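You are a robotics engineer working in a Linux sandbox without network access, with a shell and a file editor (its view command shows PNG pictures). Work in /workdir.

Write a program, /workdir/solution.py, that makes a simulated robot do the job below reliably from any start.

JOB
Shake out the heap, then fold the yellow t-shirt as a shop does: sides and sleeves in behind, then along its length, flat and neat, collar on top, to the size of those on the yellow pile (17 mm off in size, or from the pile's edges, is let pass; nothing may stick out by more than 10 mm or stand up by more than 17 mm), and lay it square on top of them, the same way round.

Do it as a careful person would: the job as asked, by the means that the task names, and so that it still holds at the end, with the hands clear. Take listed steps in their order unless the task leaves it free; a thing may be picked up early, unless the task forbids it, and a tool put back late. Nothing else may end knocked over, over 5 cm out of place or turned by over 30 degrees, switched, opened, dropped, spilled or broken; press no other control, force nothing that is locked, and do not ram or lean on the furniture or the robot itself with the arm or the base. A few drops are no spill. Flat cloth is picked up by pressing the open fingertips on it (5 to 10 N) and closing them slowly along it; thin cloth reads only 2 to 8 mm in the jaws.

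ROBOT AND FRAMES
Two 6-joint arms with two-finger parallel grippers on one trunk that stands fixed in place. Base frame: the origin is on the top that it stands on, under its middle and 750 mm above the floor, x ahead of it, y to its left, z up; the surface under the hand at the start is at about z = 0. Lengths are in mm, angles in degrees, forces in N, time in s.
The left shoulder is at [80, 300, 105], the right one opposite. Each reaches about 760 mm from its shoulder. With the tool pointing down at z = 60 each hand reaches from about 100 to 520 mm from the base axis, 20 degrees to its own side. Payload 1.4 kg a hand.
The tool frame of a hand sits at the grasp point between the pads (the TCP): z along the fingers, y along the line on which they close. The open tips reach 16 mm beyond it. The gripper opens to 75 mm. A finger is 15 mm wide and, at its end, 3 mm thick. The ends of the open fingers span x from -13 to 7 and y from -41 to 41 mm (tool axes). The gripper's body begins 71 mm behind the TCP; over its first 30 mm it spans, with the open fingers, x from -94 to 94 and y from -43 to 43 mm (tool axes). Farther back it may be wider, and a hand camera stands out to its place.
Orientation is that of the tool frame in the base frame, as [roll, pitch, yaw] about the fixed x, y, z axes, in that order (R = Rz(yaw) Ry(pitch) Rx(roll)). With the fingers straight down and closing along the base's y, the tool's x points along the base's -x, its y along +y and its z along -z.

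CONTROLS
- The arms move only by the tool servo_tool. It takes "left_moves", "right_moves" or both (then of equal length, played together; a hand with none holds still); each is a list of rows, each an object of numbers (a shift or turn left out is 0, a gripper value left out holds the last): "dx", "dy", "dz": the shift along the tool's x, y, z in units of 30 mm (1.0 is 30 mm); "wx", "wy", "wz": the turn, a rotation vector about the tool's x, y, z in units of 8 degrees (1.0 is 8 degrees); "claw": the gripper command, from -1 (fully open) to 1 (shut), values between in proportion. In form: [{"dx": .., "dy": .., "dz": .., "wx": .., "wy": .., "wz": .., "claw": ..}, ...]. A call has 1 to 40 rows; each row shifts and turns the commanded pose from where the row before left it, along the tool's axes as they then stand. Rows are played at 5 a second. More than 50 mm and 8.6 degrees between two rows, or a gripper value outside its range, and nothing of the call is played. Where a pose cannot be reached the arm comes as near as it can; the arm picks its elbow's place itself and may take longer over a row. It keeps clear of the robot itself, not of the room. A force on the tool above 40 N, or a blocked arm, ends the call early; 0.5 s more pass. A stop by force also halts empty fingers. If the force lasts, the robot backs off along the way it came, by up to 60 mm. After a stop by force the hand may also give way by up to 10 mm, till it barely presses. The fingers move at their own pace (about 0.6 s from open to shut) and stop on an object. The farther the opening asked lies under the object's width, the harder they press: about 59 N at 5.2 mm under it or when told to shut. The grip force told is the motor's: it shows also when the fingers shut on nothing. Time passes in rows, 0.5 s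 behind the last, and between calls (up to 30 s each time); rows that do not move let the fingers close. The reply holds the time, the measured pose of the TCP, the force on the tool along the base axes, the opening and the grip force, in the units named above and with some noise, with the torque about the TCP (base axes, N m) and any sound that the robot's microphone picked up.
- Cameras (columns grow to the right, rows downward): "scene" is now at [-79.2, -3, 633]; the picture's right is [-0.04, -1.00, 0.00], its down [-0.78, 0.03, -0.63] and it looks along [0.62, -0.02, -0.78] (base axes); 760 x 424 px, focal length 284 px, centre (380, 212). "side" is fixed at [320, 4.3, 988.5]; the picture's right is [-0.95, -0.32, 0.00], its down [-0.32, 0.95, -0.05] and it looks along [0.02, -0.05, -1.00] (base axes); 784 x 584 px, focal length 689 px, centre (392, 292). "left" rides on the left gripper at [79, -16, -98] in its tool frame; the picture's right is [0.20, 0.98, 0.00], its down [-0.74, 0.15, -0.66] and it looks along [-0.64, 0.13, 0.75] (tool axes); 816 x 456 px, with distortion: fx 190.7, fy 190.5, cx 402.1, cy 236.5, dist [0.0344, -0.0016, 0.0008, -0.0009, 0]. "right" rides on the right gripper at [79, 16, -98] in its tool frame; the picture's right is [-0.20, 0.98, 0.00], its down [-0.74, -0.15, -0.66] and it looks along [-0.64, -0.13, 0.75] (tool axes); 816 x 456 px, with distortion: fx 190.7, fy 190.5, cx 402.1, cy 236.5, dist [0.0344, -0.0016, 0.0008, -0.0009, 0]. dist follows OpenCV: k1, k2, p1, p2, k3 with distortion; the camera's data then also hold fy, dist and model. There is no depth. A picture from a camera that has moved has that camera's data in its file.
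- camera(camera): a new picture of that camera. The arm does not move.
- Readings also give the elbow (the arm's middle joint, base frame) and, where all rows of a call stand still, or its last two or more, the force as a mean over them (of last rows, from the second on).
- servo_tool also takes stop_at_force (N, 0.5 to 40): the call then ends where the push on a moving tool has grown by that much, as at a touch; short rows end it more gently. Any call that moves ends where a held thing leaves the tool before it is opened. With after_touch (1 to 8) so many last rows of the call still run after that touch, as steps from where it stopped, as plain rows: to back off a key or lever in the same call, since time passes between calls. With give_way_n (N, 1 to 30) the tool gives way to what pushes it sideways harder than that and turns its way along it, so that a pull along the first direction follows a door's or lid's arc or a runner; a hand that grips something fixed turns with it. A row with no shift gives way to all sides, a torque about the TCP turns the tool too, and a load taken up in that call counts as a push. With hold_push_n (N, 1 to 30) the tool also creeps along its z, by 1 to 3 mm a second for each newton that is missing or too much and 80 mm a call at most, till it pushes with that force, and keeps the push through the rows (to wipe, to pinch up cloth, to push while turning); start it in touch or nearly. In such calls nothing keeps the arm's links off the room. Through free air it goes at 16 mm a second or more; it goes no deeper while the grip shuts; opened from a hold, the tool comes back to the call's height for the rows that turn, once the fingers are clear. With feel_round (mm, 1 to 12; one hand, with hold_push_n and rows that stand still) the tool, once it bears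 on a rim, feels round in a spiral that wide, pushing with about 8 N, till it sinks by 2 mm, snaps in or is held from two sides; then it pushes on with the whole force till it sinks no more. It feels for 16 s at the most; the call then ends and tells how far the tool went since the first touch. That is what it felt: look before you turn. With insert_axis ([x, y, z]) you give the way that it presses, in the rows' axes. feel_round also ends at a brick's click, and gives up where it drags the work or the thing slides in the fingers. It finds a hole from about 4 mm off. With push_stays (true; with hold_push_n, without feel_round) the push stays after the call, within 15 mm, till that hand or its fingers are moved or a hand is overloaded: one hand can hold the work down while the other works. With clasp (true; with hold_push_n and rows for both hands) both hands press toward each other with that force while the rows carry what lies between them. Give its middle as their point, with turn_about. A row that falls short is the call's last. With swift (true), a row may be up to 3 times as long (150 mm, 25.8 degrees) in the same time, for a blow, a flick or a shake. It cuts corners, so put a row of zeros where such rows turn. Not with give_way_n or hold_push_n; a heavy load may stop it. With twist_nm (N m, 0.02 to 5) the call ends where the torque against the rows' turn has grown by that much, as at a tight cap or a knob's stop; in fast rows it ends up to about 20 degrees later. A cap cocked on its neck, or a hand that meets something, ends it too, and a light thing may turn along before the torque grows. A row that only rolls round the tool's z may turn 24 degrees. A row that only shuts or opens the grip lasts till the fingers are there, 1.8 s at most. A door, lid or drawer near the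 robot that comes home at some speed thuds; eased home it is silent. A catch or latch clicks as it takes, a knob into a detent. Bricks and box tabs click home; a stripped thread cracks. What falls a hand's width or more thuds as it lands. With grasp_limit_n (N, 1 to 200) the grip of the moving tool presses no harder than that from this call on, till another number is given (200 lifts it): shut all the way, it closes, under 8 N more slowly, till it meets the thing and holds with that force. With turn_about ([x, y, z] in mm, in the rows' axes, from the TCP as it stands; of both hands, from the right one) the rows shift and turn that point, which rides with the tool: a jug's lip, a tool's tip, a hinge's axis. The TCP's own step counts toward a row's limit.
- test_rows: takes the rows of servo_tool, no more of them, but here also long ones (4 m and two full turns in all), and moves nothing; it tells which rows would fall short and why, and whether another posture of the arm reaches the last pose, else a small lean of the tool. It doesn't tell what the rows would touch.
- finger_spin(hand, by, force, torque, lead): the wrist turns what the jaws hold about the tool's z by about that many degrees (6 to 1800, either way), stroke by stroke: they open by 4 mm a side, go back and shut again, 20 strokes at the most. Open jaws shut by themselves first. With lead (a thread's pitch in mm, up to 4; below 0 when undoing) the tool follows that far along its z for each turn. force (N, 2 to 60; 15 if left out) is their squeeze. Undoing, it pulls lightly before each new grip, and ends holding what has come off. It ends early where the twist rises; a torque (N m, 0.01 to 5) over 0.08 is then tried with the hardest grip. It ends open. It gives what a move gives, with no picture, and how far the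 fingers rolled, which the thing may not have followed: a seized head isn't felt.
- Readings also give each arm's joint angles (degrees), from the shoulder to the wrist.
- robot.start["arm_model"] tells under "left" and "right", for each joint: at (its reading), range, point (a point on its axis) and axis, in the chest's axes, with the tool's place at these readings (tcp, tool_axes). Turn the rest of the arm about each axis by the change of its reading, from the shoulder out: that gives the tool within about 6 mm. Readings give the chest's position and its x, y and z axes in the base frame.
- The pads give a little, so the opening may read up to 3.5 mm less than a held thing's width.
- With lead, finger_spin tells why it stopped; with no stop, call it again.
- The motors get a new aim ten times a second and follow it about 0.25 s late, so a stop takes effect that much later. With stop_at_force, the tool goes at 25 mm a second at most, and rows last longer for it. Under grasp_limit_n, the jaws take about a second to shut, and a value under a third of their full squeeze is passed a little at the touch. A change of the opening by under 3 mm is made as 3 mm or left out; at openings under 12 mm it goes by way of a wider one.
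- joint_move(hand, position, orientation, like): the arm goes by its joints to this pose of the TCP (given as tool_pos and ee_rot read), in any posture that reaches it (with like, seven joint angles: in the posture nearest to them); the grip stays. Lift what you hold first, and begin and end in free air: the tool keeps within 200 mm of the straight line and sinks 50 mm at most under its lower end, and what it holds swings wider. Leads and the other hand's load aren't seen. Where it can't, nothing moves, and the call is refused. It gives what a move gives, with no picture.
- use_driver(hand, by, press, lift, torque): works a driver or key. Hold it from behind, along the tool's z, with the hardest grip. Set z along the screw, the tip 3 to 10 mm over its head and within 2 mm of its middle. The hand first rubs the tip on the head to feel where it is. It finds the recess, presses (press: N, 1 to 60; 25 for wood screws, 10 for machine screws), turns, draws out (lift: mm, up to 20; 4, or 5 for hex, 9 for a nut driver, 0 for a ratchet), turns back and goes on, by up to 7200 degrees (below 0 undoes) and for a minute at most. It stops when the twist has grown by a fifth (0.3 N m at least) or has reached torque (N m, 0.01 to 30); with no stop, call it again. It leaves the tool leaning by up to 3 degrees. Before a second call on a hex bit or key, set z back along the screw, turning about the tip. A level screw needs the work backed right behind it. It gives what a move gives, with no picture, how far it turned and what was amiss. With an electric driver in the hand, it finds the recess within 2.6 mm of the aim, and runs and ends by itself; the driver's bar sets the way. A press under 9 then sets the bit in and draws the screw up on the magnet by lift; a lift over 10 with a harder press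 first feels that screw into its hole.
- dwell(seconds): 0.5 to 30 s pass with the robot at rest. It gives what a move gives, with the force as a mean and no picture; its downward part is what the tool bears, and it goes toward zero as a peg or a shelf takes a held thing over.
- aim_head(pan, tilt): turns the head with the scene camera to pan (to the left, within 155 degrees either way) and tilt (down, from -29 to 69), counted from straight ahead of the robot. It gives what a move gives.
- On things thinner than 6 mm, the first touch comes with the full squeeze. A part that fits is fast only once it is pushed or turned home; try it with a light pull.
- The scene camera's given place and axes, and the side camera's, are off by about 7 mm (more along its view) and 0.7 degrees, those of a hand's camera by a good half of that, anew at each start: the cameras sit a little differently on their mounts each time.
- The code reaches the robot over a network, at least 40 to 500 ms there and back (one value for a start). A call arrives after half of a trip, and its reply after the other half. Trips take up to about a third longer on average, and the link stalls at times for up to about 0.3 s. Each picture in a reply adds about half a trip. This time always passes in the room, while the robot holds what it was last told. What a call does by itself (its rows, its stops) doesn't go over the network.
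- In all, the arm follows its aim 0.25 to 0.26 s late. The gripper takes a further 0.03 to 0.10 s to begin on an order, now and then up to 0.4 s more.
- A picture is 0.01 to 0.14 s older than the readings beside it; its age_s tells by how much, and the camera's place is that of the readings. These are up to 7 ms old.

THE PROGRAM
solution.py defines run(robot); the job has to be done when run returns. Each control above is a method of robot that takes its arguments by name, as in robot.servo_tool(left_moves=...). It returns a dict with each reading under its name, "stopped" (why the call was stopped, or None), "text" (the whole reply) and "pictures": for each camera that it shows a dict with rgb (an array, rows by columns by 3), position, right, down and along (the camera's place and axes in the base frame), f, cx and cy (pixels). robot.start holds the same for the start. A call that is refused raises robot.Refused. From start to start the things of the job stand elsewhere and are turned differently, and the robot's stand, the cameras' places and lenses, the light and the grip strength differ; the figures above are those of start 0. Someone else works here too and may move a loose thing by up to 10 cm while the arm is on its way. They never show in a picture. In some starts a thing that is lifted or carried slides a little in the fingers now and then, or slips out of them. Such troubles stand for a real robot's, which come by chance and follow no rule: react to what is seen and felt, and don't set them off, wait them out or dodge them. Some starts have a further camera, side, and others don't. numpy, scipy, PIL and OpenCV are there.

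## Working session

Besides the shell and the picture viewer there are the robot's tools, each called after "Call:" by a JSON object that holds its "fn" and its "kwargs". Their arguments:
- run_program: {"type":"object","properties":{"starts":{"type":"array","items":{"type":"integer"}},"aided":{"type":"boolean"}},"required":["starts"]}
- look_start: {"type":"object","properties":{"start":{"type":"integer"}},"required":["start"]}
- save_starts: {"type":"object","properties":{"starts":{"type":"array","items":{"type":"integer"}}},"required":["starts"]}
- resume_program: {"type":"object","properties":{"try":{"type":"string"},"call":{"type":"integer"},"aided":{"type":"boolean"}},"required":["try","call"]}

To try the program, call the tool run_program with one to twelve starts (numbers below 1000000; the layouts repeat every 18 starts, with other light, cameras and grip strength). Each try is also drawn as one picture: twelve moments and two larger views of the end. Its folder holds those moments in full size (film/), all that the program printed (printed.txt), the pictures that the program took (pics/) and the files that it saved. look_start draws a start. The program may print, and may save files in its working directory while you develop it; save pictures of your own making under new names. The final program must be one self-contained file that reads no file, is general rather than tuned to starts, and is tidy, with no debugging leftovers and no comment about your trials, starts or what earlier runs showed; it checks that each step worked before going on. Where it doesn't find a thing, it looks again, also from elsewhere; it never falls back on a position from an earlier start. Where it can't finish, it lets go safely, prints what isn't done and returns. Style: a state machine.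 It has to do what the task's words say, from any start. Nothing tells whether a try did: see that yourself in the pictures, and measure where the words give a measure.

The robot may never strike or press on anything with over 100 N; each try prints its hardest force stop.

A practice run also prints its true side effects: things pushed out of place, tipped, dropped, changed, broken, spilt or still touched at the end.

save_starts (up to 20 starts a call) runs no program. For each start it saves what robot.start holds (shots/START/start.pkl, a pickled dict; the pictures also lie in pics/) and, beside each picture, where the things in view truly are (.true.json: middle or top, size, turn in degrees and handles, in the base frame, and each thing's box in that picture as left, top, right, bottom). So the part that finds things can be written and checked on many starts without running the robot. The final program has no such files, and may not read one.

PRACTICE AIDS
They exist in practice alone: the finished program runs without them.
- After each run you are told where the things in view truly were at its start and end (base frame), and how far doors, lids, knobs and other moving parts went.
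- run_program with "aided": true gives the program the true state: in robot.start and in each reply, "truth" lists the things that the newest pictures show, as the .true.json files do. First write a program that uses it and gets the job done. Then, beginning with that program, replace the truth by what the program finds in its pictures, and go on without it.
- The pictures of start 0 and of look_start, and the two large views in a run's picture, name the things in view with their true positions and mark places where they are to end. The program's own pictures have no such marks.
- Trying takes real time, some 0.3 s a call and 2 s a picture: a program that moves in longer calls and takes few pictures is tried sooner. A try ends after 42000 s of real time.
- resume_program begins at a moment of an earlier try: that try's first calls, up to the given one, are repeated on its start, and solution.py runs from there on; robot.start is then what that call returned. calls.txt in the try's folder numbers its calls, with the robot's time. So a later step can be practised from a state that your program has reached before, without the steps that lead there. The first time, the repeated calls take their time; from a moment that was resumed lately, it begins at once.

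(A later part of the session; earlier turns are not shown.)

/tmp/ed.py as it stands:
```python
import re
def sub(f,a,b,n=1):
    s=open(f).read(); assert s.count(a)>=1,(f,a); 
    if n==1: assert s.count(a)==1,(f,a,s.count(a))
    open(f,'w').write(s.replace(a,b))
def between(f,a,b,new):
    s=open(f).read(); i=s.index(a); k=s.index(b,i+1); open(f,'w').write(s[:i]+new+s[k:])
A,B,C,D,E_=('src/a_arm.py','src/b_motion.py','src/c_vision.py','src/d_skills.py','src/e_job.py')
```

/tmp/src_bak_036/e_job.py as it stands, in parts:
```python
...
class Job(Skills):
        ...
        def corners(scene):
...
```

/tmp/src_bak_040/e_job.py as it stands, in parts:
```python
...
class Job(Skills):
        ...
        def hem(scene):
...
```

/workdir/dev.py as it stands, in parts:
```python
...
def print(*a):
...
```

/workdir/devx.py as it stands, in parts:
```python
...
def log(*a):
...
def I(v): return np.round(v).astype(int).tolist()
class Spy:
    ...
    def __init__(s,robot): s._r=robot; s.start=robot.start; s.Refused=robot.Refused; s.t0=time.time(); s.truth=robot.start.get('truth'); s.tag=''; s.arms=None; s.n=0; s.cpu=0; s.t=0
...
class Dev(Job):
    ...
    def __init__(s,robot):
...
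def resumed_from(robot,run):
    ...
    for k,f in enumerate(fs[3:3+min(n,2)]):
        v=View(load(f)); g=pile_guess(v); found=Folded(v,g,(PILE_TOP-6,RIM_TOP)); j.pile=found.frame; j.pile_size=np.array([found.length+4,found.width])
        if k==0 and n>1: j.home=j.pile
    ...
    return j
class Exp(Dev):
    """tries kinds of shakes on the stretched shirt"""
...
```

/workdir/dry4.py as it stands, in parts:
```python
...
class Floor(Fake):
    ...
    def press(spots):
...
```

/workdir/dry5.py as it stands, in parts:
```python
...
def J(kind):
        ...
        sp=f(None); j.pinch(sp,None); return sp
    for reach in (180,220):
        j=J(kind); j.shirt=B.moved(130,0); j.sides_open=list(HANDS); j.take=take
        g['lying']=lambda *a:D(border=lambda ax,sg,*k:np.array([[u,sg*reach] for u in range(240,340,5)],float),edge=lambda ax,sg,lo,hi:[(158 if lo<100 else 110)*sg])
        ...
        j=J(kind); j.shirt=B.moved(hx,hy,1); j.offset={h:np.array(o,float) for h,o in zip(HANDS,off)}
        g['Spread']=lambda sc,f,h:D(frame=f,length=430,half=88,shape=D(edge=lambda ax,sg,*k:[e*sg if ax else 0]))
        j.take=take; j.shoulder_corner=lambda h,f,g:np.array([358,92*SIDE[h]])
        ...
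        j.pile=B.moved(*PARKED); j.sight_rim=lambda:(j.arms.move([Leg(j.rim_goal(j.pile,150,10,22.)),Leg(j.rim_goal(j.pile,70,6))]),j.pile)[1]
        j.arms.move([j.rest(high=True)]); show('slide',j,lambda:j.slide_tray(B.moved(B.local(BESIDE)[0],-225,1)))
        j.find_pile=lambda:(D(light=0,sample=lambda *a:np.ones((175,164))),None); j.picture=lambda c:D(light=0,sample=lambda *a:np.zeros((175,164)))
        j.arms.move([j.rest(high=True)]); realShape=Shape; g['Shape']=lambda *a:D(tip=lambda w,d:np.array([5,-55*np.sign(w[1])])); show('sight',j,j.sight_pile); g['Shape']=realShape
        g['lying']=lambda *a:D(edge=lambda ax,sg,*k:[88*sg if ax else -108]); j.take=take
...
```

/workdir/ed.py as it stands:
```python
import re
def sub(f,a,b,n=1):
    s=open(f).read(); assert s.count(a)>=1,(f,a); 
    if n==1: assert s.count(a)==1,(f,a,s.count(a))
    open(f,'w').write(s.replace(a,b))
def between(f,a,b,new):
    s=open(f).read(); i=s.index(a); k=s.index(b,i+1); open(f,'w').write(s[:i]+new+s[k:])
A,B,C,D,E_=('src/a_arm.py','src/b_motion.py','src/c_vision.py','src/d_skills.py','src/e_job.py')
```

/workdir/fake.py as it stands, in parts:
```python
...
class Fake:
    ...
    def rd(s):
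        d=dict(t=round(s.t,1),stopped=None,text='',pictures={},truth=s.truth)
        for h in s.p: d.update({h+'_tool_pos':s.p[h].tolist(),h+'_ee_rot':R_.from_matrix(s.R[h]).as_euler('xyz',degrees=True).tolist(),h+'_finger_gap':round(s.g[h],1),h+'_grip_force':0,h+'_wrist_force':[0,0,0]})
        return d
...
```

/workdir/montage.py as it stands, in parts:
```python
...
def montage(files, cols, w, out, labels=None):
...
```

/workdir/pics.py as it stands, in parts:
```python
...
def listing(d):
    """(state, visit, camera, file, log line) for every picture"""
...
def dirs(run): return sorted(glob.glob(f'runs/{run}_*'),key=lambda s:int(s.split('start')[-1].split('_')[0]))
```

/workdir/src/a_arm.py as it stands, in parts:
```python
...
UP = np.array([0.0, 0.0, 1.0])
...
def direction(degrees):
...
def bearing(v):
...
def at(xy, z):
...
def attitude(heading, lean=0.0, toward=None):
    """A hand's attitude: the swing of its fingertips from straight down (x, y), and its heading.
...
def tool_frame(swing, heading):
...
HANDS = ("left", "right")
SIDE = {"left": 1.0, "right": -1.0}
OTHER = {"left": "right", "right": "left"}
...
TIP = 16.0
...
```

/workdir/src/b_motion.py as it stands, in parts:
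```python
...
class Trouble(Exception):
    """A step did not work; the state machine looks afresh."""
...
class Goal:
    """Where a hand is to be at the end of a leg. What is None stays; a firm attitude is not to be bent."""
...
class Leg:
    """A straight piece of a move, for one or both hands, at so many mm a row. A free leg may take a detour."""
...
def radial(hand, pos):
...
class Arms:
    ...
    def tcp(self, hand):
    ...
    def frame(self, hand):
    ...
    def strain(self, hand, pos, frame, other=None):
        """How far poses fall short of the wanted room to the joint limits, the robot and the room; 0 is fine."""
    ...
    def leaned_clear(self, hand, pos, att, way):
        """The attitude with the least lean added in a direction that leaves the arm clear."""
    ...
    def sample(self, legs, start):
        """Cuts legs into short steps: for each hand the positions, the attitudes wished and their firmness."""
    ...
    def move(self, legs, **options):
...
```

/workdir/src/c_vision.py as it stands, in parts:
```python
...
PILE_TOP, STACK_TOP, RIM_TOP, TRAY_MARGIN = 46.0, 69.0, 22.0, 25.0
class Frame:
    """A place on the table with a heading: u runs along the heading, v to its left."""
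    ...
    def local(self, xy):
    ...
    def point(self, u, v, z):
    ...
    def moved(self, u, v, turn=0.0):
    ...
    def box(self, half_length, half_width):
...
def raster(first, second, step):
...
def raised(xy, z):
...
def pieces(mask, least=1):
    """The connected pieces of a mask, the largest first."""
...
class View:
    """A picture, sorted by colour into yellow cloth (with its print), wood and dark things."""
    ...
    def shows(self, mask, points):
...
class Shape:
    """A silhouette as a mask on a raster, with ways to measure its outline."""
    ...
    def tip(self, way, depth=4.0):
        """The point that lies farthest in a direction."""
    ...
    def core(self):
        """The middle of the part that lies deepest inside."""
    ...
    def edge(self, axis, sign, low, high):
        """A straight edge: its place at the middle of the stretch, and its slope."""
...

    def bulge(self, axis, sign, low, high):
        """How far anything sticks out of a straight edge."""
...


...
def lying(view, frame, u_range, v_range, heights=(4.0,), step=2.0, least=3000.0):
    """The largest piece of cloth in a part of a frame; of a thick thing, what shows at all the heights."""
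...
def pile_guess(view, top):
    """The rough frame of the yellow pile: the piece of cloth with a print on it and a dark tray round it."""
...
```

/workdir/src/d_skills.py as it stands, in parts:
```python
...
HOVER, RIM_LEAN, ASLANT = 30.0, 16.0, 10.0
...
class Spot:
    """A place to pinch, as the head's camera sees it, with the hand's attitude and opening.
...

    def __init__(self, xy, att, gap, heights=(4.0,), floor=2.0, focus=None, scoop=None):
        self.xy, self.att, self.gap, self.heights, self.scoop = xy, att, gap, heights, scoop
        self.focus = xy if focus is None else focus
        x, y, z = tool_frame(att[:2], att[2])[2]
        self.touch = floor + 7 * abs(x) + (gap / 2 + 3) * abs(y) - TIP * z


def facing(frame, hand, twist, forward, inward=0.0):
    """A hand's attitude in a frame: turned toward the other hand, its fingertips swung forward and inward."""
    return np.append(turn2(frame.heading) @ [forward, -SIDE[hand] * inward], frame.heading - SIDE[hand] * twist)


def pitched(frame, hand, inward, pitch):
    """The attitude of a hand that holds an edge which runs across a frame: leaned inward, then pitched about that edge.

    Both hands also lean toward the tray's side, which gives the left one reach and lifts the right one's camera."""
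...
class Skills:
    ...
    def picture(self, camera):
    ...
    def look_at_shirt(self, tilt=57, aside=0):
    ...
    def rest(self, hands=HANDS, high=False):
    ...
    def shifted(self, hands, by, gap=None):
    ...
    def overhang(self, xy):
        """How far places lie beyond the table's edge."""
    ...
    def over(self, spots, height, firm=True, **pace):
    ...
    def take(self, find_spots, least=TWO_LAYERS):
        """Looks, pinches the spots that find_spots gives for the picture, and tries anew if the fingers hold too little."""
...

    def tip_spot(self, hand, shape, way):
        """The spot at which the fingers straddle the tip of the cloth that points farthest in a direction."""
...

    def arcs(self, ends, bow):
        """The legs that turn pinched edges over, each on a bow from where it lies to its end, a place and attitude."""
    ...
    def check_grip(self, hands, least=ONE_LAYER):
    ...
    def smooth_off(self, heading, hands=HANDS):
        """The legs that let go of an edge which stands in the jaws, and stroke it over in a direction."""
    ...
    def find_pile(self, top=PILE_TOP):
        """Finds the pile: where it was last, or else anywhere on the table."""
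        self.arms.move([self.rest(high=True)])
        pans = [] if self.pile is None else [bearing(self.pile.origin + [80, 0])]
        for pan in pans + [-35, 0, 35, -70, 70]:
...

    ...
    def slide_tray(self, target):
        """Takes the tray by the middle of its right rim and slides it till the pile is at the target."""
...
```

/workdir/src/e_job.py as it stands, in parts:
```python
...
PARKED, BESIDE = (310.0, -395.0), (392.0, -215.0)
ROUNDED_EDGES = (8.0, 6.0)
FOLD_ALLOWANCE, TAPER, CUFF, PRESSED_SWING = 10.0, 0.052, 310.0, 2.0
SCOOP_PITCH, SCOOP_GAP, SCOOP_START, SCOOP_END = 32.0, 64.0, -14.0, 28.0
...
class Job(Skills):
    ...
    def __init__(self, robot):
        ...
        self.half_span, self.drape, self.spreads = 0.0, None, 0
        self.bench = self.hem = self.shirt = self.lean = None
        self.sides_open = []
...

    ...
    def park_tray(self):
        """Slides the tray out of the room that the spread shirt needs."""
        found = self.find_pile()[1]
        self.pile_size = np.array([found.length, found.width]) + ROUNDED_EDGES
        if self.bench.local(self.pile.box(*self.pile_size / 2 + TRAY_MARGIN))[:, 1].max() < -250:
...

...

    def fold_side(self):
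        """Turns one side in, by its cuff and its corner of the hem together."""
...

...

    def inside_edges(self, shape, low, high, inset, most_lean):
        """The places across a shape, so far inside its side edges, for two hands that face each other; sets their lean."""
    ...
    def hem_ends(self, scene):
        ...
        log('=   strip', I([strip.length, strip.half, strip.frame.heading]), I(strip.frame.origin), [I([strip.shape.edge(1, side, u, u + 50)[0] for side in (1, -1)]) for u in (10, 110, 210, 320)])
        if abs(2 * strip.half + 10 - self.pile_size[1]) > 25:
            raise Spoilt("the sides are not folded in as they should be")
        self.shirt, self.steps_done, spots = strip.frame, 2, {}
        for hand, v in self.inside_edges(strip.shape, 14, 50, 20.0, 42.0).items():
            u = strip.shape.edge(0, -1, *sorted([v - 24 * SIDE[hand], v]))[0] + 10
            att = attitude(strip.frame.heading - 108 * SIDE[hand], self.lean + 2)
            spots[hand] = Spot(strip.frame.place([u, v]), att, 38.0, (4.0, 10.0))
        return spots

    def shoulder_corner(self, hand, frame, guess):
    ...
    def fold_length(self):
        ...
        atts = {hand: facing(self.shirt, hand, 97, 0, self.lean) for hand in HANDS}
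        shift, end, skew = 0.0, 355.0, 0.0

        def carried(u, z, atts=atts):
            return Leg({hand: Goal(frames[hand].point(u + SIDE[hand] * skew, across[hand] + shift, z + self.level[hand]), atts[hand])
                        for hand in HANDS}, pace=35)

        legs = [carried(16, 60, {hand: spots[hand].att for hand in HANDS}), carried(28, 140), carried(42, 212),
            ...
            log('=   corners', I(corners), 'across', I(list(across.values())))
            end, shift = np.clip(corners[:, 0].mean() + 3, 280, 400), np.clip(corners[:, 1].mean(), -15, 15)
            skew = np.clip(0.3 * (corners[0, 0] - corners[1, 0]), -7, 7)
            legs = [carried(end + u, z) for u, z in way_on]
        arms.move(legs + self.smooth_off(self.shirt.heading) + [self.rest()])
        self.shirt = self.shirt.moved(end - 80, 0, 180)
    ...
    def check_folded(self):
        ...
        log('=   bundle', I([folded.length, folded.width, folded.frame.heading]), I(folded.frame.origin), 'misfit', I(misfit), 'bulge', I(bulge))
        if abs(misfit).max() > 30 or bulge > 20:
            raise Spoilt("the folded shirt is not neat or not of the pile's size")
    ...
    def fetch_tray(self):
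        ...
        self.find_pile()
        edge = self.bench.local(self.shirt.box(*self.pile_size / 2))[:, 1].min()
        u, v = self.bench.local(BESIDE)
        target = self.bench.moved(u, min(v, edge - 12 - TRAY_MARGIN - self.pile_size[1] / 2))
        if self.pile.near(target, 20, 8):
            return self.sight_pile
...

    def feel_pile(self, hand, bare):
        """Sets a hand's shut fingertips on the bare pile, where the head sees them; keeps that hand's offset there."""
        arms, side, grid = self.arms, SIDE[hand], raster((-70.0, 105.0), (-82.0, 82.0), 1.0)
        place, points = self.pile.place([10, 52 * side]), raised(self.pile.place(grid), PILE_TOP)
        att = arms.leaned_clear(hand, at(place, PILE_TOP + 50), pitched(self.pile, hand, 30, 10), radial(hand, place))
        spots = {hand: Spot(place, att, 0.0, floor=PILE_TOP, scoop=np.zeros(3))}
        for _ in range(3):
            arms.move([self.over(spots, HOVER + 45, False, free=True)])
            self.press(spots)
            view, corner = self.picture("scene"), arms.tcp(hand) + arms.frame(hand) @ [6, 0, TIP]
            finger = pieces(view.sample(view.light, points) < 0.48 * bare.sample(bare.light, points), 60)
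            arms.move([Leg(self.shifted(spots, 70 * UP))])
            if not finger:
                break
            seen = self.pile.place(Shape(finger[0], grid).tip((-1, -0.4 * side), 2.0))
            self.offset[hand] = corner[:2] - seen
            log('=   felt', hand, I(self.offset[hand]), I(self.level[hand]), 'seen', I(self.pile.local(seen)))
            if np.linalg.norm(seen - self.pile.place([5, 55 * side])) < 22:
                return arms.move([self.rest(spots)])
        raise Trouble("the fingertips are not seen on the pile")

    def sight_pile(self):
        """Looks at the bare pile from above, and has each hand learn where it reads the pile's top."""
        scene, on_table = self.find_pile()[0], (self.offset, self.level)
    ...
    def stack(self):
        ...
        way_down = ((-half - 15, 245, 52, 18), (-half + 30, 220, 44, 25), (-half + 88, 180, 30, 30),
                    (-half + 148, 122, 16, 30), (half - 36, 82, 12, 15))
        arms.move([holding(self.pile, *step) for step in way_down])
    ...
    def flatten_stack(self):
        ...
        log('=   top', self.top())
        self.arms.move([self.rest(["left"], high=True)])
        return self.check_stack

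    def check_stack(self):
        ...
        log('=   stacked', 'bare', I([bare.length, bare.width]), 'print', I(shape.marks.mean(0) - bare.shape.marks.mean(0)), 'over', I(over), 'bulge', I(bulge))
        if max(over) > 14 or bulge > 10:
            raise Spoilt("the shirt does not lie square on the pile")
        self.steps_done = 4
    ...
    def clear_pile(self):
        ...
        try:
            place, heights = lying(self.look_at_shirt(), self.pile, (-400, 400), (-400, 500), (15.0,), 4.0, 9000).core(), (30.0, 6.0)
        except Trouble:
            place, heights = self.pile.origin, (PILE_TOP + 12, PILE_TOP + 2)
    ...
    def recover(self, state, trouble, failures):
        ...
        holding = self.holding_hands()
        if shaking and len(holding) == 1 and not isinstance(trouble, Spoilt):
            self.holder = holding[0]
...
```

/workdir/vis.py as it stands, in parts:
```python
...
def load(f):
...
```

```bash
cd /workdir && cp -r src /tmp/src_bak_066pre && cat > /tmp/edit2.py <<'EOF'
exec(open('/workdir/ed.py').read())
sub(E_,'FOLD_ALLOWANCE, TAPER, CUFF, PRESSED_SWING = 10.0, 0.052, 310.0, 2.0','FOLD_ALLOWANCE, TAPER, CUFF = 7.5, 0.04, 310.0')
between(E_,'    def fold_side(self):','    def inside_edges(','''    def cuff_and_corner(self, scene):
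        """The spots on the side that is to be turned in next: at the top of its cuff, and at its corner of the hem.

        The hands lean so that their outer fingers, which get under the edge, are the lower ones."""
        at_cuff, shirt = self.sides_open[0], self.shirt
        at_hem, side = OTHER[at_cuff], SIDE[at_cuff]
        shape = lying(scene, shirt, (-40, 500), (-290, 290))
        border = shape.border(1, side, 220, 420)
        border = border[self.overhang(shirt.place(border)) < -12]
        if not len(border):
            raise Spoilt("the sleeve does not lie on the table")
        top = border[np.argmax(border @ [0.6, side]), 0]
        u, v = border[np.argmin(abs(border[:, 0] - top + 14))]
        for near in max(22.0, 150 - shirt.place([0, 150 * side])[0]) + np.array([0, 15, 30]):
            corner = shape.edge(1, side, near - 12, near + 18)[0]
            wishes = {at_cuff: (u, v - 8 * side, 0.0), at_hem: (near, corner - 6 * side, 0.0)}
            spots = self.spots(shirt, wishes, 30.0, 20.0)
            spots[at_cuff].swing(2.0, shirt.heading - 90 * side)
            spots[at_hem].swing(5.0, bearing(-radial(at_hem, spots[at_hem].xy)))
            if self.roomy(spots):
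                break
        log('=   cuff', I([u, v]), 'near', I(near))
        return spots

    def shoulder_excess(self, side):
        """How far the shoulder of a side that is turned in lies outside the pile's width."""
        view = self.look_at_shirt()
        grid = raster((CUFF - 15, CUFF + 75), (0.0, 170.0), 2.0) * [1, side]
        reach = (side * grid[..., 1] * view.shows(view.cloth, raised(self.shirt.place(grid), 8.0))).max(1)
        log('=   side', side, I(reach[::5]))
        return np.percentile(reach, 80) - self.pile_size[1] / 2 - 3

    def fold_side(self):
        """Turns one side in, by its cuff and its corner of the hem together, and draws its shoulder in."""
        at_cuff, ends = self.sides_open[0], {}
        side = SIDE[at_cuff]
        outward = side * direction(self.shirt.heading + 90)
        for hand, spot in self.take(self.cuff_and_corner).items():
            u, v = self.shirt.local(spot.xy)
            flap = side * v - (self.pile_size[1] / 2 + FOLD_ALLOWANCE + TAPER * (u - CUFF))
            place = self.shirt.place([u + 2 * TAPER * flap - 4 * (hand != at_cuff), v - 2 * side * flap])
            ends[hand] = at(place + self.offset[hand], 28.0), spot.att + at(18 * outward, 0.0)
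        self.arms.move(self.arcs(ends, 0.92))
        self.check_grip(HANDS)
        for _ in range(2):
            excess = self.shoulder_excess(side)
            if excess <= 3:
                break
            self.arms.move([Leg(self.shifted([at_cuff], at(-1.7 * min(excess, 16) * outward, 0.0)), pace=20)])
        self.arms.move(self.smooth_off(bearing(-outward)) + [self.rest()])
        self.sides_open.pop(0)
        return self.fold_side if self.sides_open else self.fold_length

''')
between(D,'    def __init__(self, xy, att, gap, heights','def facing(','''    def __init__(self, xy, att, gap, heights=(4.0,), floor=2.0, focus=None, scoop=None):
        self.xy, self.att, self.gap, self.heights, self.floor, self.scoop = xy, att, gap, heights, floor, scoop
        self.focus = xy if focus is None else focus

    def swing(self, degrees, toward):
        self.att = self.att + attitude(0.0, degrees, toward)

    @property
    def touch(self):
        """The height of the TCP when the lower fingertip meets the floor."""
        x, y, z = tool_frame(self.att[:2], self.att[2])[2]
        return self.floor + 7 * abs(x) + (self.gap / 2 + 3) * abs(y) - TIP * z


''')
sub(D,'''    def tip_spot(self''','''    def roomy(self, spots):
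        """Whether the arms are clear at their spots, and a little way round them."""
        around = np.array([[0, 0], [-8, 12], [-8, -12]])
        return all(self.arms.strain(hand, raised(spot.xy + self.offset[hand] + around, z),
                                    tool_frame(spot.att[:2], spot.att[2])).max() < 0.9
                   for hand, spot in spots.items() for z in (0.0, 55.0))

    def tip_spot(self''')
sub(E_,'''        if abs(2 * strip.half + 10 - self.pile_size[1]) > 25:
''','''        shoulders = sum(side * strip.shape.edge(1, side, CUFF, CUFF + 50)[0] for side in (1, -1))
        if abs(2 * strip.half + 10 - self.pile_size[1]) > 25 or shoulders > self.pile_size[1] + 26:
''')
sub(E_,'''38.0, (4.0, 10.0))
''','''38.0, (4.0, 10.0))
            spots[hand].swing(6.0, strip.frame.heading)
''')
sub(E_,'''        shift, end, skew = 0.0, 355.0, 0.0

        def carried(u, z, atts=atts):
            return Leg({hand: Goal(frames[hand].point(u + SIDE[hand] * skew, across[hand] + shift, z + self.level[hand]), atts[hand])
                        for hand in HANDS}, pace=35)
''','''        shift, end, skew = 0.0, 350.0, 0.0

        def carried(u, z, atts=atts):
            return Leg({hand: Goal(frames[hand].point(u + side * skew, across[hand] + shift, z + self.level[hand]),
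                                   atts[hand]) for hand, side in SIDE.items()}, pace=35)
''')
sub(E_,'np.clip(corners[:, 0].mean() + 3, 280, 400), np.clip(corners[:, 1].mean(), -15, 15)','np.clip(corners[:, 0].mean() - 7, 280, 400), np.clip(corners[:, 1].mean(), -22, 22)')
sub(E_,'half - 36, 82','half - 40, 82')
sub(E_,'if abs(misfit).max() > 30 or bulge > 20:','if (abs(misfit) > [28, 22]).any() or bulge > 11:')
sub(E_,'''        edge = self.bench.local(self.shirt.box(*self.pile_size / 2))[:, 1].min()
        u, v = self.bench.local(BESIDE)
        target = self.bench.moved(u, min(v, edge - 12 - TRAY_MARGIN - self.pile_size[1] / 2))
''','''        edge = self.shirt.box(*self.pile_size / 2)[:, 1].min()
        target = Frame((BESIDE[0], min(BESIDE[1], edge - 12 - TRAY_MARGIN - self.pile_size[1] / 2)))
''')
sub(E_,'''            self.find_pile()
            if not self.pile.near(self.home, 25, 15):''','''            self.find_pile(STACK_TOP if self.steps_done == len(STEPS) else PILE_TOP)
            if not self.pile.near(self.home, 20, 12):''')
sub(E_,'''            place, heights = lying(self.look_at_shirt(), self.pile, (-400, 400), (-400, 500), (15.0,), 4.0, 9000).core(), (30.0, 6.0)
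''','''            beside = lying(self.look_at_shirt(), self.pile, (-400, 400), (-400, 500), (15.0,), 4.0, 9000)
            place, heights = self.pile.place(beside.core()), (30.0, 6.0)
''')
sub(E_,'if shaking and len(holding) == 1 and not isinstance(trouble, Spoilt):','if shaking and state != self.hang and len(holding) == 1 and not isinstance(trouble, Spoilt):')
s=open('devx.py').read(); s=s[:s.index('class Exp(Dev)')].replace('pile_guess(v)','pile_guess(v,PILE_TOP)').replace('np.array([found.length+4,found.width])','np.array([found.length,found.width])+ROUNDED_EDGES'); open('devx.py','w').write(s)
EOF
python /tmp/edit2.py && python chk.py; grep -h "corners\|strip \[" runs/06[45]*/log.txt | grep "^=" | cut -c1-150; grep -h "felt" runs/06[45]*/log.txt; python truth.py 064; python truth.py 065
```

```text
undefined {'I', 'log'}
self undefined set()
unused {'run', 'Job', '_'}
long [750, 825, 835, 911, 1013, 1257, 1288, 1362, 1421, 1476, 1531, 1568]
=   strip [403, 82, 2] [121, 20] [[76, -76], [83, -82], [87, -90], [85, -98]]
=   corners [[349, 86], [354, -104]] across [65, -60]
=   corners [[350, 86], [351, -104]] across [65, -60]
=   strip [426, 84, 4] [96, -13] [[79, -81], [84, -81], [87, -89], [93, -97]]
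=   corners [[360, 92], [353, -101]] across [56, -60]
=   corners [[356, 90], [358, -102]] across [56, -60]
=   strip [443, 89, 5] [136, -22] [[83, -80], [88, -90], [90, -94], [85, -105]]
=   corners [[358, 89], [369, -95]] across [65, -56]
=   corners [[355, 85], [364, -107]] across [65, -56]
=   strip [440, 85, 2] [127, -16] [[78, -80], [85, -84], [88, -91], [88, -98]]
=   corners [[352, 75], [374, -104]] across [59, -58]
=   corners [[356, 80], [358, -125]] across [59, -58]
=   strip [418, 90, 8] [127, -4] [[85, -84], [91, -90], [93, -97], [94, -103]]
=   strip [414, 90, 9] [126, -6] [[84, -83], [91, -91], [92, -97], [93, -105]]
=   strip [412, 91, 9] [125, -7] [[86, -81], [91, -91], [94, -97], [95, -102]]
=   corners [[339, 95], [343, -97]] across [61, -58]
=   corners [[343, 96], [347, -96]] across [61, -58]
=   strip [408, 87, 3] [120, -10] [[80, -80], [87, -88], [92, -92], [93, -97]]
=   corners [[352, 91], [357, -108]] across [61, -57]
=   corners [[351, 90], [357, -113]] across [61, -57]
=   strip [432, 87, 6] [130, -11] [[81, -81], [87, -87], [89, -89], [106, -91]]
=   corners [[342, 103], [373, -96]] across [59, -59]
=   corners [[341, 103], [364, -108]] across [59, -59]
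=   strip [434, 85, 4] [129, -2] [[78, -83], [86, -86], [88, -87], [93, -94]]
=   corners [[352, 92], [370, -99]] across [61, -62]
=   corners [[354, 101], [367, -109]] across [61, -62]
=   strip [400, 84, -1] [123, 9] [[73, -74], [85, -85], [90, -89], [100, -94]]
=   corners [[357, 96], [351, -93]] across [57, -57]
=   corners [[357, 106], [356, -99]] across [57, -57]
=   strip [445, 88, 4] [132, 13] [[77, -78], [88, -85], [94, -100], [99, -114]]
=   strip [444, 88, 4] [129, 12] [[76, -77], [88, -85], [95, -101], [100, -112]]
=   strip [441, 87, 3] [127, 12] [[72, -70], [87, -87], [97, -99], [107, -107]]
=   corners [[351, 109], [336, -96]] across [59, -56]
=   corners [[354, 111], [339, -97]] across [59, -56]
=   strip [432, 93, 20] [130, -108] [[87, -93], [94, -93], [97, -97], [109, -97]]
=   corners [[338, 112], [358, -101]] across [64, -72]
=   corners [[342, 104], [357, -105]] across [64, -72]
=   strip [399, 87, -4] [115, 21] [[80, -82], [88, -89], [91, -89], [95, -91]]
=   strip [398, 88, -4] [115, 20] [[81, -78], [89, -91], [93, -88], [97, -87]]
=   corners [[353, 102], [348, -87]] across [61, -60]
=   corners [[348, 108], [347, -95]] across [61, -60]
=   felt right [0, -23] -6 seen [16, -30]
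=   felt right [1, -24] -7 seen [14, -54]
=   felt left [1, -14] -3 seen [14, 57]
=   felt right [13, -1] -2 seen [0, -52]
=   felt left [15, 9] -5 seen [-2, 34]
=   felt left [17, 8] -6 seen [13, 42]
=   felt right [12, 3] -2 seen [5, -54]
=   felt left [4, 13] -2 seen [8, 31]
=   felt left [5, 14] -2 seen [12, 42]
=   felt right [-8, 0] -1 seen [23, -54]
=   felt left [-8, 10] 1 seen [25, 34]
=   felt left [-10, 11] 1 seen [16, 40]
=   felt right [-7, -2] -6 seen [22, -50]
=   felt left [-6, 8] -2 seen [22, 35]
=   felt left [-7, 11] -2 seen [18, 40]
=   felt right [7, -2] -6 seen [9, -52]
=   felt left [11, 9] -7 seen [2, 36]
=   felt right [-2, -3] 0 seen [16, -50]
=   felt left [-8, 6] -2 seen [22, 38]
=   felt left [-6, 8] -3 seen [15, 42]
=   felt right [-1, -8] -6 seen [18, -44]
=   felt left [0, 0] 6 seen [18, 38]
=   felt right [-8, -5] -7 seen [24, -48]
=   felt left [-13, -3] 3 seen [28, 46]
=   felt left [-13, 1] 4 seen [16, 40]
=   felt right [92, 4] -1 seen [-63, -29]
=   felt right [81, 5] -1 seen [35, -61]
=   felt right [83, 2] 2 seen [26, -56]
=   felt left [-20, 88] -12 seen [2, -44]
=   felt right [98, 11] 1 seen [-70, -35]
=   felt right [96, 8] -5 seen [27, -54]
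=   felt left [-28, 89] -3 seen [9, -46]
=   felt right [82, 11] 2 seen [-55, -41]
=   felt right [58, -11] 2 seen [53, -43]
=   felt right [78, 16] 2 seen [-5, -75]
=   felt left [-18, 80] -13 seen [4, -37]
=   felt right [5, -14] -1 seen [9, -38]
=   felt left [5, -10] 2 seen [10, 53]
181 corners [[-84, 98], [-82, -100], [114, -88], [115, 89]] hem [[-80, -48], [-79, 46]] neck [-95, 0] mid [22, 0] top 76.0 | ['bare [217, 176] print [-1, 1] over [5, -2, 12, 4, 6, 8, -10] bulge 6']
182 corners [[-72, 92], [-66, -87], [135, -84], [126, 92]] hem [[-59, -47], [-56, 17]] neck [-78, 12] mid [39, -1] top 75.0 | ['bare [224, 181] print [17, 6] over [-3, -5, 1, 4, 17, 16, -12] bulge 3']
183 corners [[-90, 102], [-100, -89], [107, -88], [115, 86]] hem [[-82, -34], [-79, 73]] neck [-102, 13] mid [12, 0] top 75.0 | ['bare [229, 187] print [-18, 3] over [8, -5, 4, 8, 2, 7, -2] bulge 2']
198 corners [[-83, 75], [-66, -96], [129, -88], [113, 95]] hem [[-69, -49], [-76, 41]] neck [-77, -20] mid [30, -6] top 74.0 | ['bare [221, 179] print [12, -10] over [-9, -7, 5, 12, 15, 9, -12] bulge 4']
199 corners [[-69, 86], [-81, -94], [119, -95], [110, 97]] hem [[-83, -74], [-61, 64]] neck [-83, -12] mid [26, -3] top 81.0 | ['bare [221, 179] print [20, -8] over [-2, 2, 13, 10, 6, 7, -14] bulge 3']
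200 corners [[-91, 102], [-86, -103], [108, -99], [109, 91]] hem [[-80, -57], [-67, 56]] neck [-101, 13] mid [13, -3] top 73.0 | ['bare [221, 179] print [-10, 7] over [11, 3, 19, 8, 5, 4, -3] bulge 3']
201 corners [[-71, 92], [-104, -82], [117, -100], [109, 81]] hem [[-79, -38], [-85, 49]] neck [-104, -26] mid [16, -8] top 80.0 | ['bare [224, 182] print [-1, -31] over [-1, -15, 13, 17, 8, 2, 3] bulge 9']
210 corners [[-75, 120], [-81, -90], [115, -93], [106, 100]] hem [[-69, -49], [-76, 72]] neck [-100, 0] mid [15, 4] top 78.0 | ['bare [220, 177] print [-9, -6] over [17, 5, 9, 11, 13, 9, -8] bulge 7']
213 corners [[-76, 102], [-75, -85], [125, -89], [119, 90]] hem [[-23, -44], [-75, 74]] neck [-86, 4] mid [28, 2] top 74.0 | ['bare [220, 178] print [7, 0] over [9, -4, -2, 6, 12, 13, -11] bulge 3']
```

```bash
cd /workdir && cat > /tmp/edit3.py <<'EOF'
exec(open('/workdir/ed.py').read())
between(E_,'    def feel_pile(self','    def sight_pile(','''    def feel_pile(self, hand, bare):
        """Sets a hand's shut fingertips on the bare pile, where the head sees them; keeps that hand's offset there."""
        arms, side, grid = self.arms, SIDE[hand], raster((-70.0, 105.0), (-82.0, 82.0), 1.0)
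        place, points = self.pile.place([10, 52 * side]), raised(self.pile.place(grid), PILE_TOP)
        att = arms.leaned_clear(hand, at(place, PILE_TOP + 50), pitched(self.pile, hand, 30, 4), radial(hand, place))
        spots = {hand: Spot(place, att, 0.0, floor=PILE_TOP, scoop=np.zeros(3))}
        for _ in range(3):
            arms.move([self.over(spots, HOVER + 45, False, free=True)])
            self.press(spots)
            view, corner = self.picture("scene"), arms.tcp(hand) + arms.frame(hand) @ [6, 0, TIP]
            arms.move([Leg(self.shifted(spots, 70 * UP))])
            finger = pieces(view.sample(view.light, points) < 0.48 * bare.sample(bare.light, points), 60)
            if not finger:
                raise Trouble("the fingertips are not seen on the pile")
            offset = corner[:2] - self.pile.place(Shape(finger[0], grid).tip((-1, -0.4 * side), 2.0))
            log('=   felt', hand, I(offset), I(self.level[hand]))
            hidden = np.linalg.norm(offset) > 38
            before, self.offset[hand] = self.offset[hand], np.zeros(2) if hidden else offset
            if np.linalg.norm(self.offset[hand] - before) < 17:
                break
        arms.move([self.rest(spots)])

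''')
sub(E_,'''        self.arms.move([self.rest(["left"], high=True)])
        return self.check_stack''','''        self.arms.move([self.rest(high=True)])
        return self.check_stack''')
sub(E_,'''        if max(over) > 14 or bulge > 10:
''','''        ahead, aside = shape.marks.mean(0) - bare.shape.marks.mean(0)
        if max(over) > 14 or bulge > 10 or not -28 < ahead < 8 or abs(aside) > 24:
''')
sub(E_,'''        self.shirt, self.steps_done, spots = strip.frame, 2, {}
''','''        self.shirt, self.steps_done, self.half_span, spots = strip.frame, 2, strip.shape.width(245, 295) / 2, {}
''')
sub(E_,'''        shoulders = sum(side * strip.shape.edge(1, side, CUFF, CUFF + 50)[0] for side in (1, -1))
        if abs(2 * strip.half + 10 - self.pile_size[1]) > 25 or shoulders > self.pile_size[1] + 26:
''','''        width = self.pile_size[1]
        if abs(2 * strip.half + 10 - width) > 25 or strip.shape.width(CUFF, CUFF + 50) > width + 26:
''')
sub(C,'''    def bulge(self''','''    def width(self, low, high):
        return self.edge(1, 1, low, high)[0] - self.edge(1, -1, low, high)[0]

    def bulge(self''')
sub(E_,'''        shift, end, skew = 0.0, 350.0, 0.0

        def carried(u, z, atts=atts):
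            return Leg({hand: Goal(frames[hand].point(u + side * skew, across[hand] + shift, z + self.level[hand]),
                                   atts[hand]) for hand, side in SIDE.items()}, pace=35)
''','''        end, skew, shift, wider = 350.0, 0.0, 0.0, 0.0

        def carried(u, z, atts=atts):
            places = {hand: (u + side * skew, across[hand] + shift + side * wider) for hand, side in SIDE.items()}
            return Leg({hand: Goal(frames[hand].point(*places[hand], z + self.level[hand]), atts[hand])
                        for hand in HANDS}, pace=35)
''')
sub(E_,'''            skew = np.clip(0.3 * (corners[0, 0] - corners[1, 0]), -7, 7)
''','''            skew = np.clip(0.3 * (corners[0, 0] - corners[1, 0]), -7, 7)
            wider = np.clip((corners[0, 1] - corners[1, 1]) / 2 - self.half_span - 2, 0, 6)
''')
EOF
python /tmp/edit3.py && python chk.py && sed -i "s/h+'_grip_force':0,/h+'_grip_force':30,h+'_joint angles':[0]*7,/" fake.py && cat dry4.py | head -40; python - <<'EOF'
import pickle
s=pickle.load(open('/workdir/shots/0/start.pkl','rb')); print(list(s.keys()))
EOF
```

```text
undefined {'log', 'I'}
self undefined set()
unused {'run', '_', 'Job'}
long [753, 828, 838, 914, 1016, 1260, 1291, 1365, 1426, 1482, 1537, 1575]
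exec(open('/workdir/dry2.py').read().split("if __name__")[0])
import fake
class Floor(Fake):
    floor=14.
    def rd(s):
        d=super().rd()
        for h in s.p:
            f=s.floor[h] if isinstance(s.floor,dict) else s.floor
            d[h+'_tool_pos'][2]=max(d[h+'_tool_pos'][2],f)
        return d
Fake=Floor
def prep(j):
    j.side=lambda:None; j.peek=lambda *a:None; j.look=lambda *a:D(ignore=lambda p:0,cloth=0,shows=lambda m,p:np.abs(j.shirt.local(p)[...,1])<110); j.picture=lambda *a:None; j.match=lambda *a:0
    pr=j.press
    def press(spots):
        j.robot.floor={h:spots[h].touch if h in spots else 0 for h in HANDS}; g=pr(spots); j.robot.floor=0; return g
    j.press=press
    mv=j.arms.move
    def move(legs,**k): mv(legs,**k); notes.append(str([I(j.arms.att[h]) for h in HANDS]).replace(' ',''))
    if VERB: j.arms.move=move
VERB=0
if __name__=='__main__':
 for hx,hy,off in ((120,12,((3,-20),(0,-10))),(120,0,((0,0),(0,0))),(112,-10,((-12,-8),(-10,8))),(135,0,((5,10),(5,-10)))):
    j=job(); prep(j); j.pile=Frame((392,-225),1); j.pile_size=np.array([227,187.]); j.shirt=Frame((hx,hy),1)
    j.offset={h:np.array(o,float) for h,o in zip(HANDS,off)}
    globals()['Spread']=lambda sc,f,h:D(frame=f,length=430,half=88,shape=D(edge=lambda ax,sg,*k:[82*sg if ax else 0]))
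    def take(f,*a):
        sp=f(None); j.pinch(sp,None); return sp
    j.take=take; j.shoulder_corner=lambda h,f,g:np.array([358,92*SIDE[h]])
    show('len',j,j.fold_length)
    j.find_pile=lambda:(None,D(frame=j.pile,shape=D(marks=np.array([[45,0]]))))
    j.offset={h:np.array(o,float) for h,o in zip(HANDS,off)}
    show('sight',j,j.sight_pile)
    j.shirt=Frame((hx+272,5),181)
    g=globals(); g['Folded']=lambda sc,f,h:D(frame=f); g['lying']=lambda *a:D(edge=lambda ax,sg,*k:[88*sg if ax else -108])
    j.take=lambda f,*a:j.pinch(f(None),None)
    show('stack',j,j.stack)
 j=job(); prep(j); j.arms.gap=dict(left=0.,right=0.); j.arms.move([j.along_hem(420,146,490,82)]); j.half_span=146; show('spread',j,j.spread)
['stopped', 'text', 't', 'left_tool_pos', 'left_ee_rot', 'left_wrist_force', 'left_torque', 'left_finger_gap', 'left_grip_force', 'left_joint angles', 'left_elbow', 'right_tool_pos', 'right_ee_rot', 'right_wrist_force', 'right_torque', 'right_finger_gap', 'right_grip_force', 'right_joint angles', 'right_elbow', 'chest position', 'chest axes', 'head pan, tilt', 'pictures', 'arm_model']
```

```bash
cd /workdir && python - <<'EOF'
exec(open('/workdir/ed.py').read())
sub(E_,'''        self.shirt, self.steps_done, self.half_span, spots = strip.frame, 2, strip.shape.width(245, 295) / 2, {}
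''','''        self.shirt, self.chest, self.steps_done, spots = strip.frame, strip.shape.width(245, 295), 2, {}
''')
sub(E_,'(corners[0, 1] - corners[1, 1]) / 2 - self.half_span - 2','(corners[0, 1] - corners[1, 1] - self.chest) / 2 - 2')
sub(E_,'self.bench = self.hem = self.shirt = self.lean = None','self.bench = self.hem = self.shirt = self.lean = self.chest = None')
s=open('dry5.py').read()
s=s.replace("shape=D(edge=lambda ax,sg,*k:[e*sg if ax else 0])","shape=D(edge=lambda ax,sg,*k:[e*sg if ax else 0],width=lambda *a:176)")
s=s.replace("j.slide_tray(B.moved(B.local(BESIDE)[0],-225,1))","j.slide_tray(Frame((392,-225 if kind=='plain' else -260),1))")
s=s.replace("np.array([5,-55*np.sign(w[1])])","np.array([12,-47*np.sign(w[1])])")
s=s.replace("for reach in (180,220):\n        j=J(kind); j.shirt=B.moved(130,0)","for reach,vv in ((180,0),(220,0),(210,-22),(210,22)):\n        j=J(kind); j.shirt=B.moved(130,vv,-vv/5)")
open('dry5.py','w').write(s)
EOF
(timeout 550 python dry5.py plain > /tmp/d_plain.txt 2>&1 &) ; timeout 550 python dry5.py slant > /tmp/d_slant.txt 2>&1; sleep 5; cut -c1-230 /tmp/d_plain.txt | tail -42; cut -c1-230 /tmp/d_slant.txt | tail -34
```

```text
lay 220 0 340 6.5s
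lay 220 20 400 7.1s
lay 190 -24 300 8.1s
hang left 200 15.6s
hang left 320 15.4s
hang left 520 13.0s
  stretch 5.9s
  trade 15.2s
hang right 200 15.6s
hang right 320 15.4s
hang right 520 13.0s
  stretch 5.9s
  trade 13.2s
turn_over 16.1s
spread 12.0s
take [330, -110] 66.0 [[0, 0, -24], [4, -3, 136]] 13.3s
take [330, 0] 0.0 [[0, 0, -90], [0, 0, 90]] 10.3s
take [122, 0] 0.0 [[-3, 4, -60], [7, 7, 45]] 9.9s
side 180 13.3s STRAIN 0.52
side 13.7s STRAIN 0.94 STRAIN 0.94 STRAIN 0.94 STRAIN 0.94 STRAIN 0.72
side 220 14.5s
side 15.9s
side 210 14.3s STRAIN 0.50
side 16.7s STRAIN 0.89 STRAIN 0.86 STRAIN 0.87 STRAIN 0.87
side 210 14.5s
side 15.7s STRAIN 0.50
len ((3, -20), (0, -10)) 17.0s STRAIN 0.85 [left 30/31 [132, 52, 51, -7, -34, -107] slack 33 body 46] STRAIN 0.85 [left 36/37 [132, 52, 51, -7, -34, -107] slack 33 body 46] STRAIN 0.85 [left 39/40 [132, 52, 51, -7, -34, -107] slac
len ((0, 0), (0, 0)) 16.2s STRAIN 0.67
len ((-12, -8), (-10, 12)) 16.8s STRAIN 1.07 [left 31/32 [122, 42, 50, -8, -37, -107] slack 31 body 35] STRAIN 1.07 [left 37/38 [122, 42, 50, -8, -37, -107] slack 31 body 35] STRAIN 1.07 [left 40/41 [122, 42, 50, -8, -37, -107] sl
len ((5, 10), (5, -10)) 16.0s STRAIN 0.52 [left 28/29 [149, 72, 51, -6, -30, -107] slack 36 body 60] STRAIN 0.60 [left 4/5 [149, 72, 12, -5, -35, -107] slack 24 body 33] STRAIN 0.60 [left 0/4 [149, 72, 12, -5, -35, -107] slack 24 
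flatten 16.0s
slide 9.8s
sight 22.3s
stack 19.0s
pats 24.2s STRAIN 0.50 [right 5/8 [476, -229, 77, 0, 0, 11] slack 3 body 64]
above 6.2s
flatten 15.6s
slide 9.8s
sight 22.3s
stack 19.0s
pats 24.2s STRAIN 0.50 [right 5/8 [476, -229, 77, 0, 0, 11] slack 3 body 64]
above 6.2s
hang right 200 15.6s
hang right 320 15.4s
hang right 520 13.0s
  stretch 5.9s
  trade 15.4s
turn_over 16.1s
spread 11.2s
take [330, -110] 66.0 [[0, 0, -24], [4, -3, 136]] 13.3s
take [330, 0] 0.0 [[0, 0, -90], [0, 0, 90]] 10.3s
take [146, -84] 15.0 [[-6, 8, -50], [-14, 14, 135]] 13.1s STRAIN 0.55 [right 31/32 [183, -222, 49, -14, 14, 135] slack 9 body 8] STRAIN 0.55 [right 0/5 [183, -222, 49, -14, 14, 135] slack 9 body 8] STRAIN 0.55 [right 0/4 [183, -22
side 180 13.5s
side 0.0s STRAIN 1.52 STRAIN 1.59 STRAIN 1.64 STRAIN 1.62 TROUBLE no clear way for the arm
side 220 14.1s
side 4.7s STRAIN 1.00 STRAIN 1.06 STRAIN 1.11 STRAIN 1.10 STRAIN 1.96 [left 5/6 [243, -216, -2, 33, 2, -5] slack -5 body -17] [right 5/6 [518, -204, -1, 36, 28, 35] slack 63 body 230] TROUBLE no clear way for the arm
side 210 13.5s
side 0.0s STRAIN 2.37 [left 47/48 [259, -230, 49, 50, -1, -1] slack -4 body -2] STRAIN 2.37 [left 60/61 [259, -230, 49, 50, -1, -1] slack -4 body -2] STRAIN 2.37 [left 67/68 [259, -230, 49, 50, -1, -1] slack -4 body -2] STRAIN 2.3
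side 210 14.1s
side 0.0s STRAIN 1.38 STRAIN 1.38 STRAIN 1.38 STRAIN 1.38 TROUBLE no clear way for the arm
len ((3, -20), (0, -10)) 17.0s STRAIN 0.83 [right 4/5 [167, -138, 14, -17, 36, 124] slack 25 body 3] STRAIN 0.83 [right 0/4 [167, -138, 14, -17, 36, 124] slack 25 body 3]
len ((0, 0), (0, 0)) 17.0s
len ((-12, -8), (-10, 12)) 16.8s STRAIN 0.76 [left 5/6 [133, -41, 7, 4, -42, -92] slack 33 body 22] [right 5/6 [168, -136, 14, -19, 38, 124] slack 25 body 4] STRAIN 0.76 [left 0/4 [133, -41, 7, 4, -42, -92] slack 33 body 22] [righ
len ((5, 10), (5, -10)) 16.6s
flatten 15.2s
slide 9.6s
sight 22.5s
stack 20.6s
pats 24.0s
above 6.2s
flatten 15.4s
slide 9.6s
sight 22.5s
stack 20.2s
pats 24.0s
above 6.2s
```

```bash
cd /workdir && cat > /tmp/cuff.py <<'EOF'
import sys; sys.path.insert(0,'/workdir')
from pics import *
import json
for _f in sorted(glob.glob('/workdir/src/[a-c]_*.py')): exec(open(_f).read())
ims=[];lab=[]
for d in dirs(sys.argv[1]):
    n=d.split('start')[-1]
    A=listing(d); f=lambda st,c:[e[3] for e in A if e[0]==st and e[2]==c]
    if not f('fold_side','scene'): continue
    p=load(f('fold_side','scene')[0]); v=View(p)
    L=[l for l in open(d+'/log.txt') if l.startswith('=   spread')][-1]; a,b=re.findall(r'\[.*?\]',L); a,b=eval(a),eval(b)
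    fr=Frame(b,a[-1]); sh=lying(v,fr,(-40,500),(-270,290)); marks=[]
    for side in (1,-1):
        border=sh.border(1,side,220,420); top_=border[np.argmax(border@[0.6,side]),0]; u,w=border[np.argmin(abs(border[:,0]-top_+14))]; marks.append(fr.place([u,w-8*side]))
    ims.append(top(p,(80,620),(-300,300),4,1.3,False,marks)); lab.append(n)
montage(ims,4,460,'v/a.png',lab)
EOF
python /tmp/cuff.py 065
```

```text
(no output)
```

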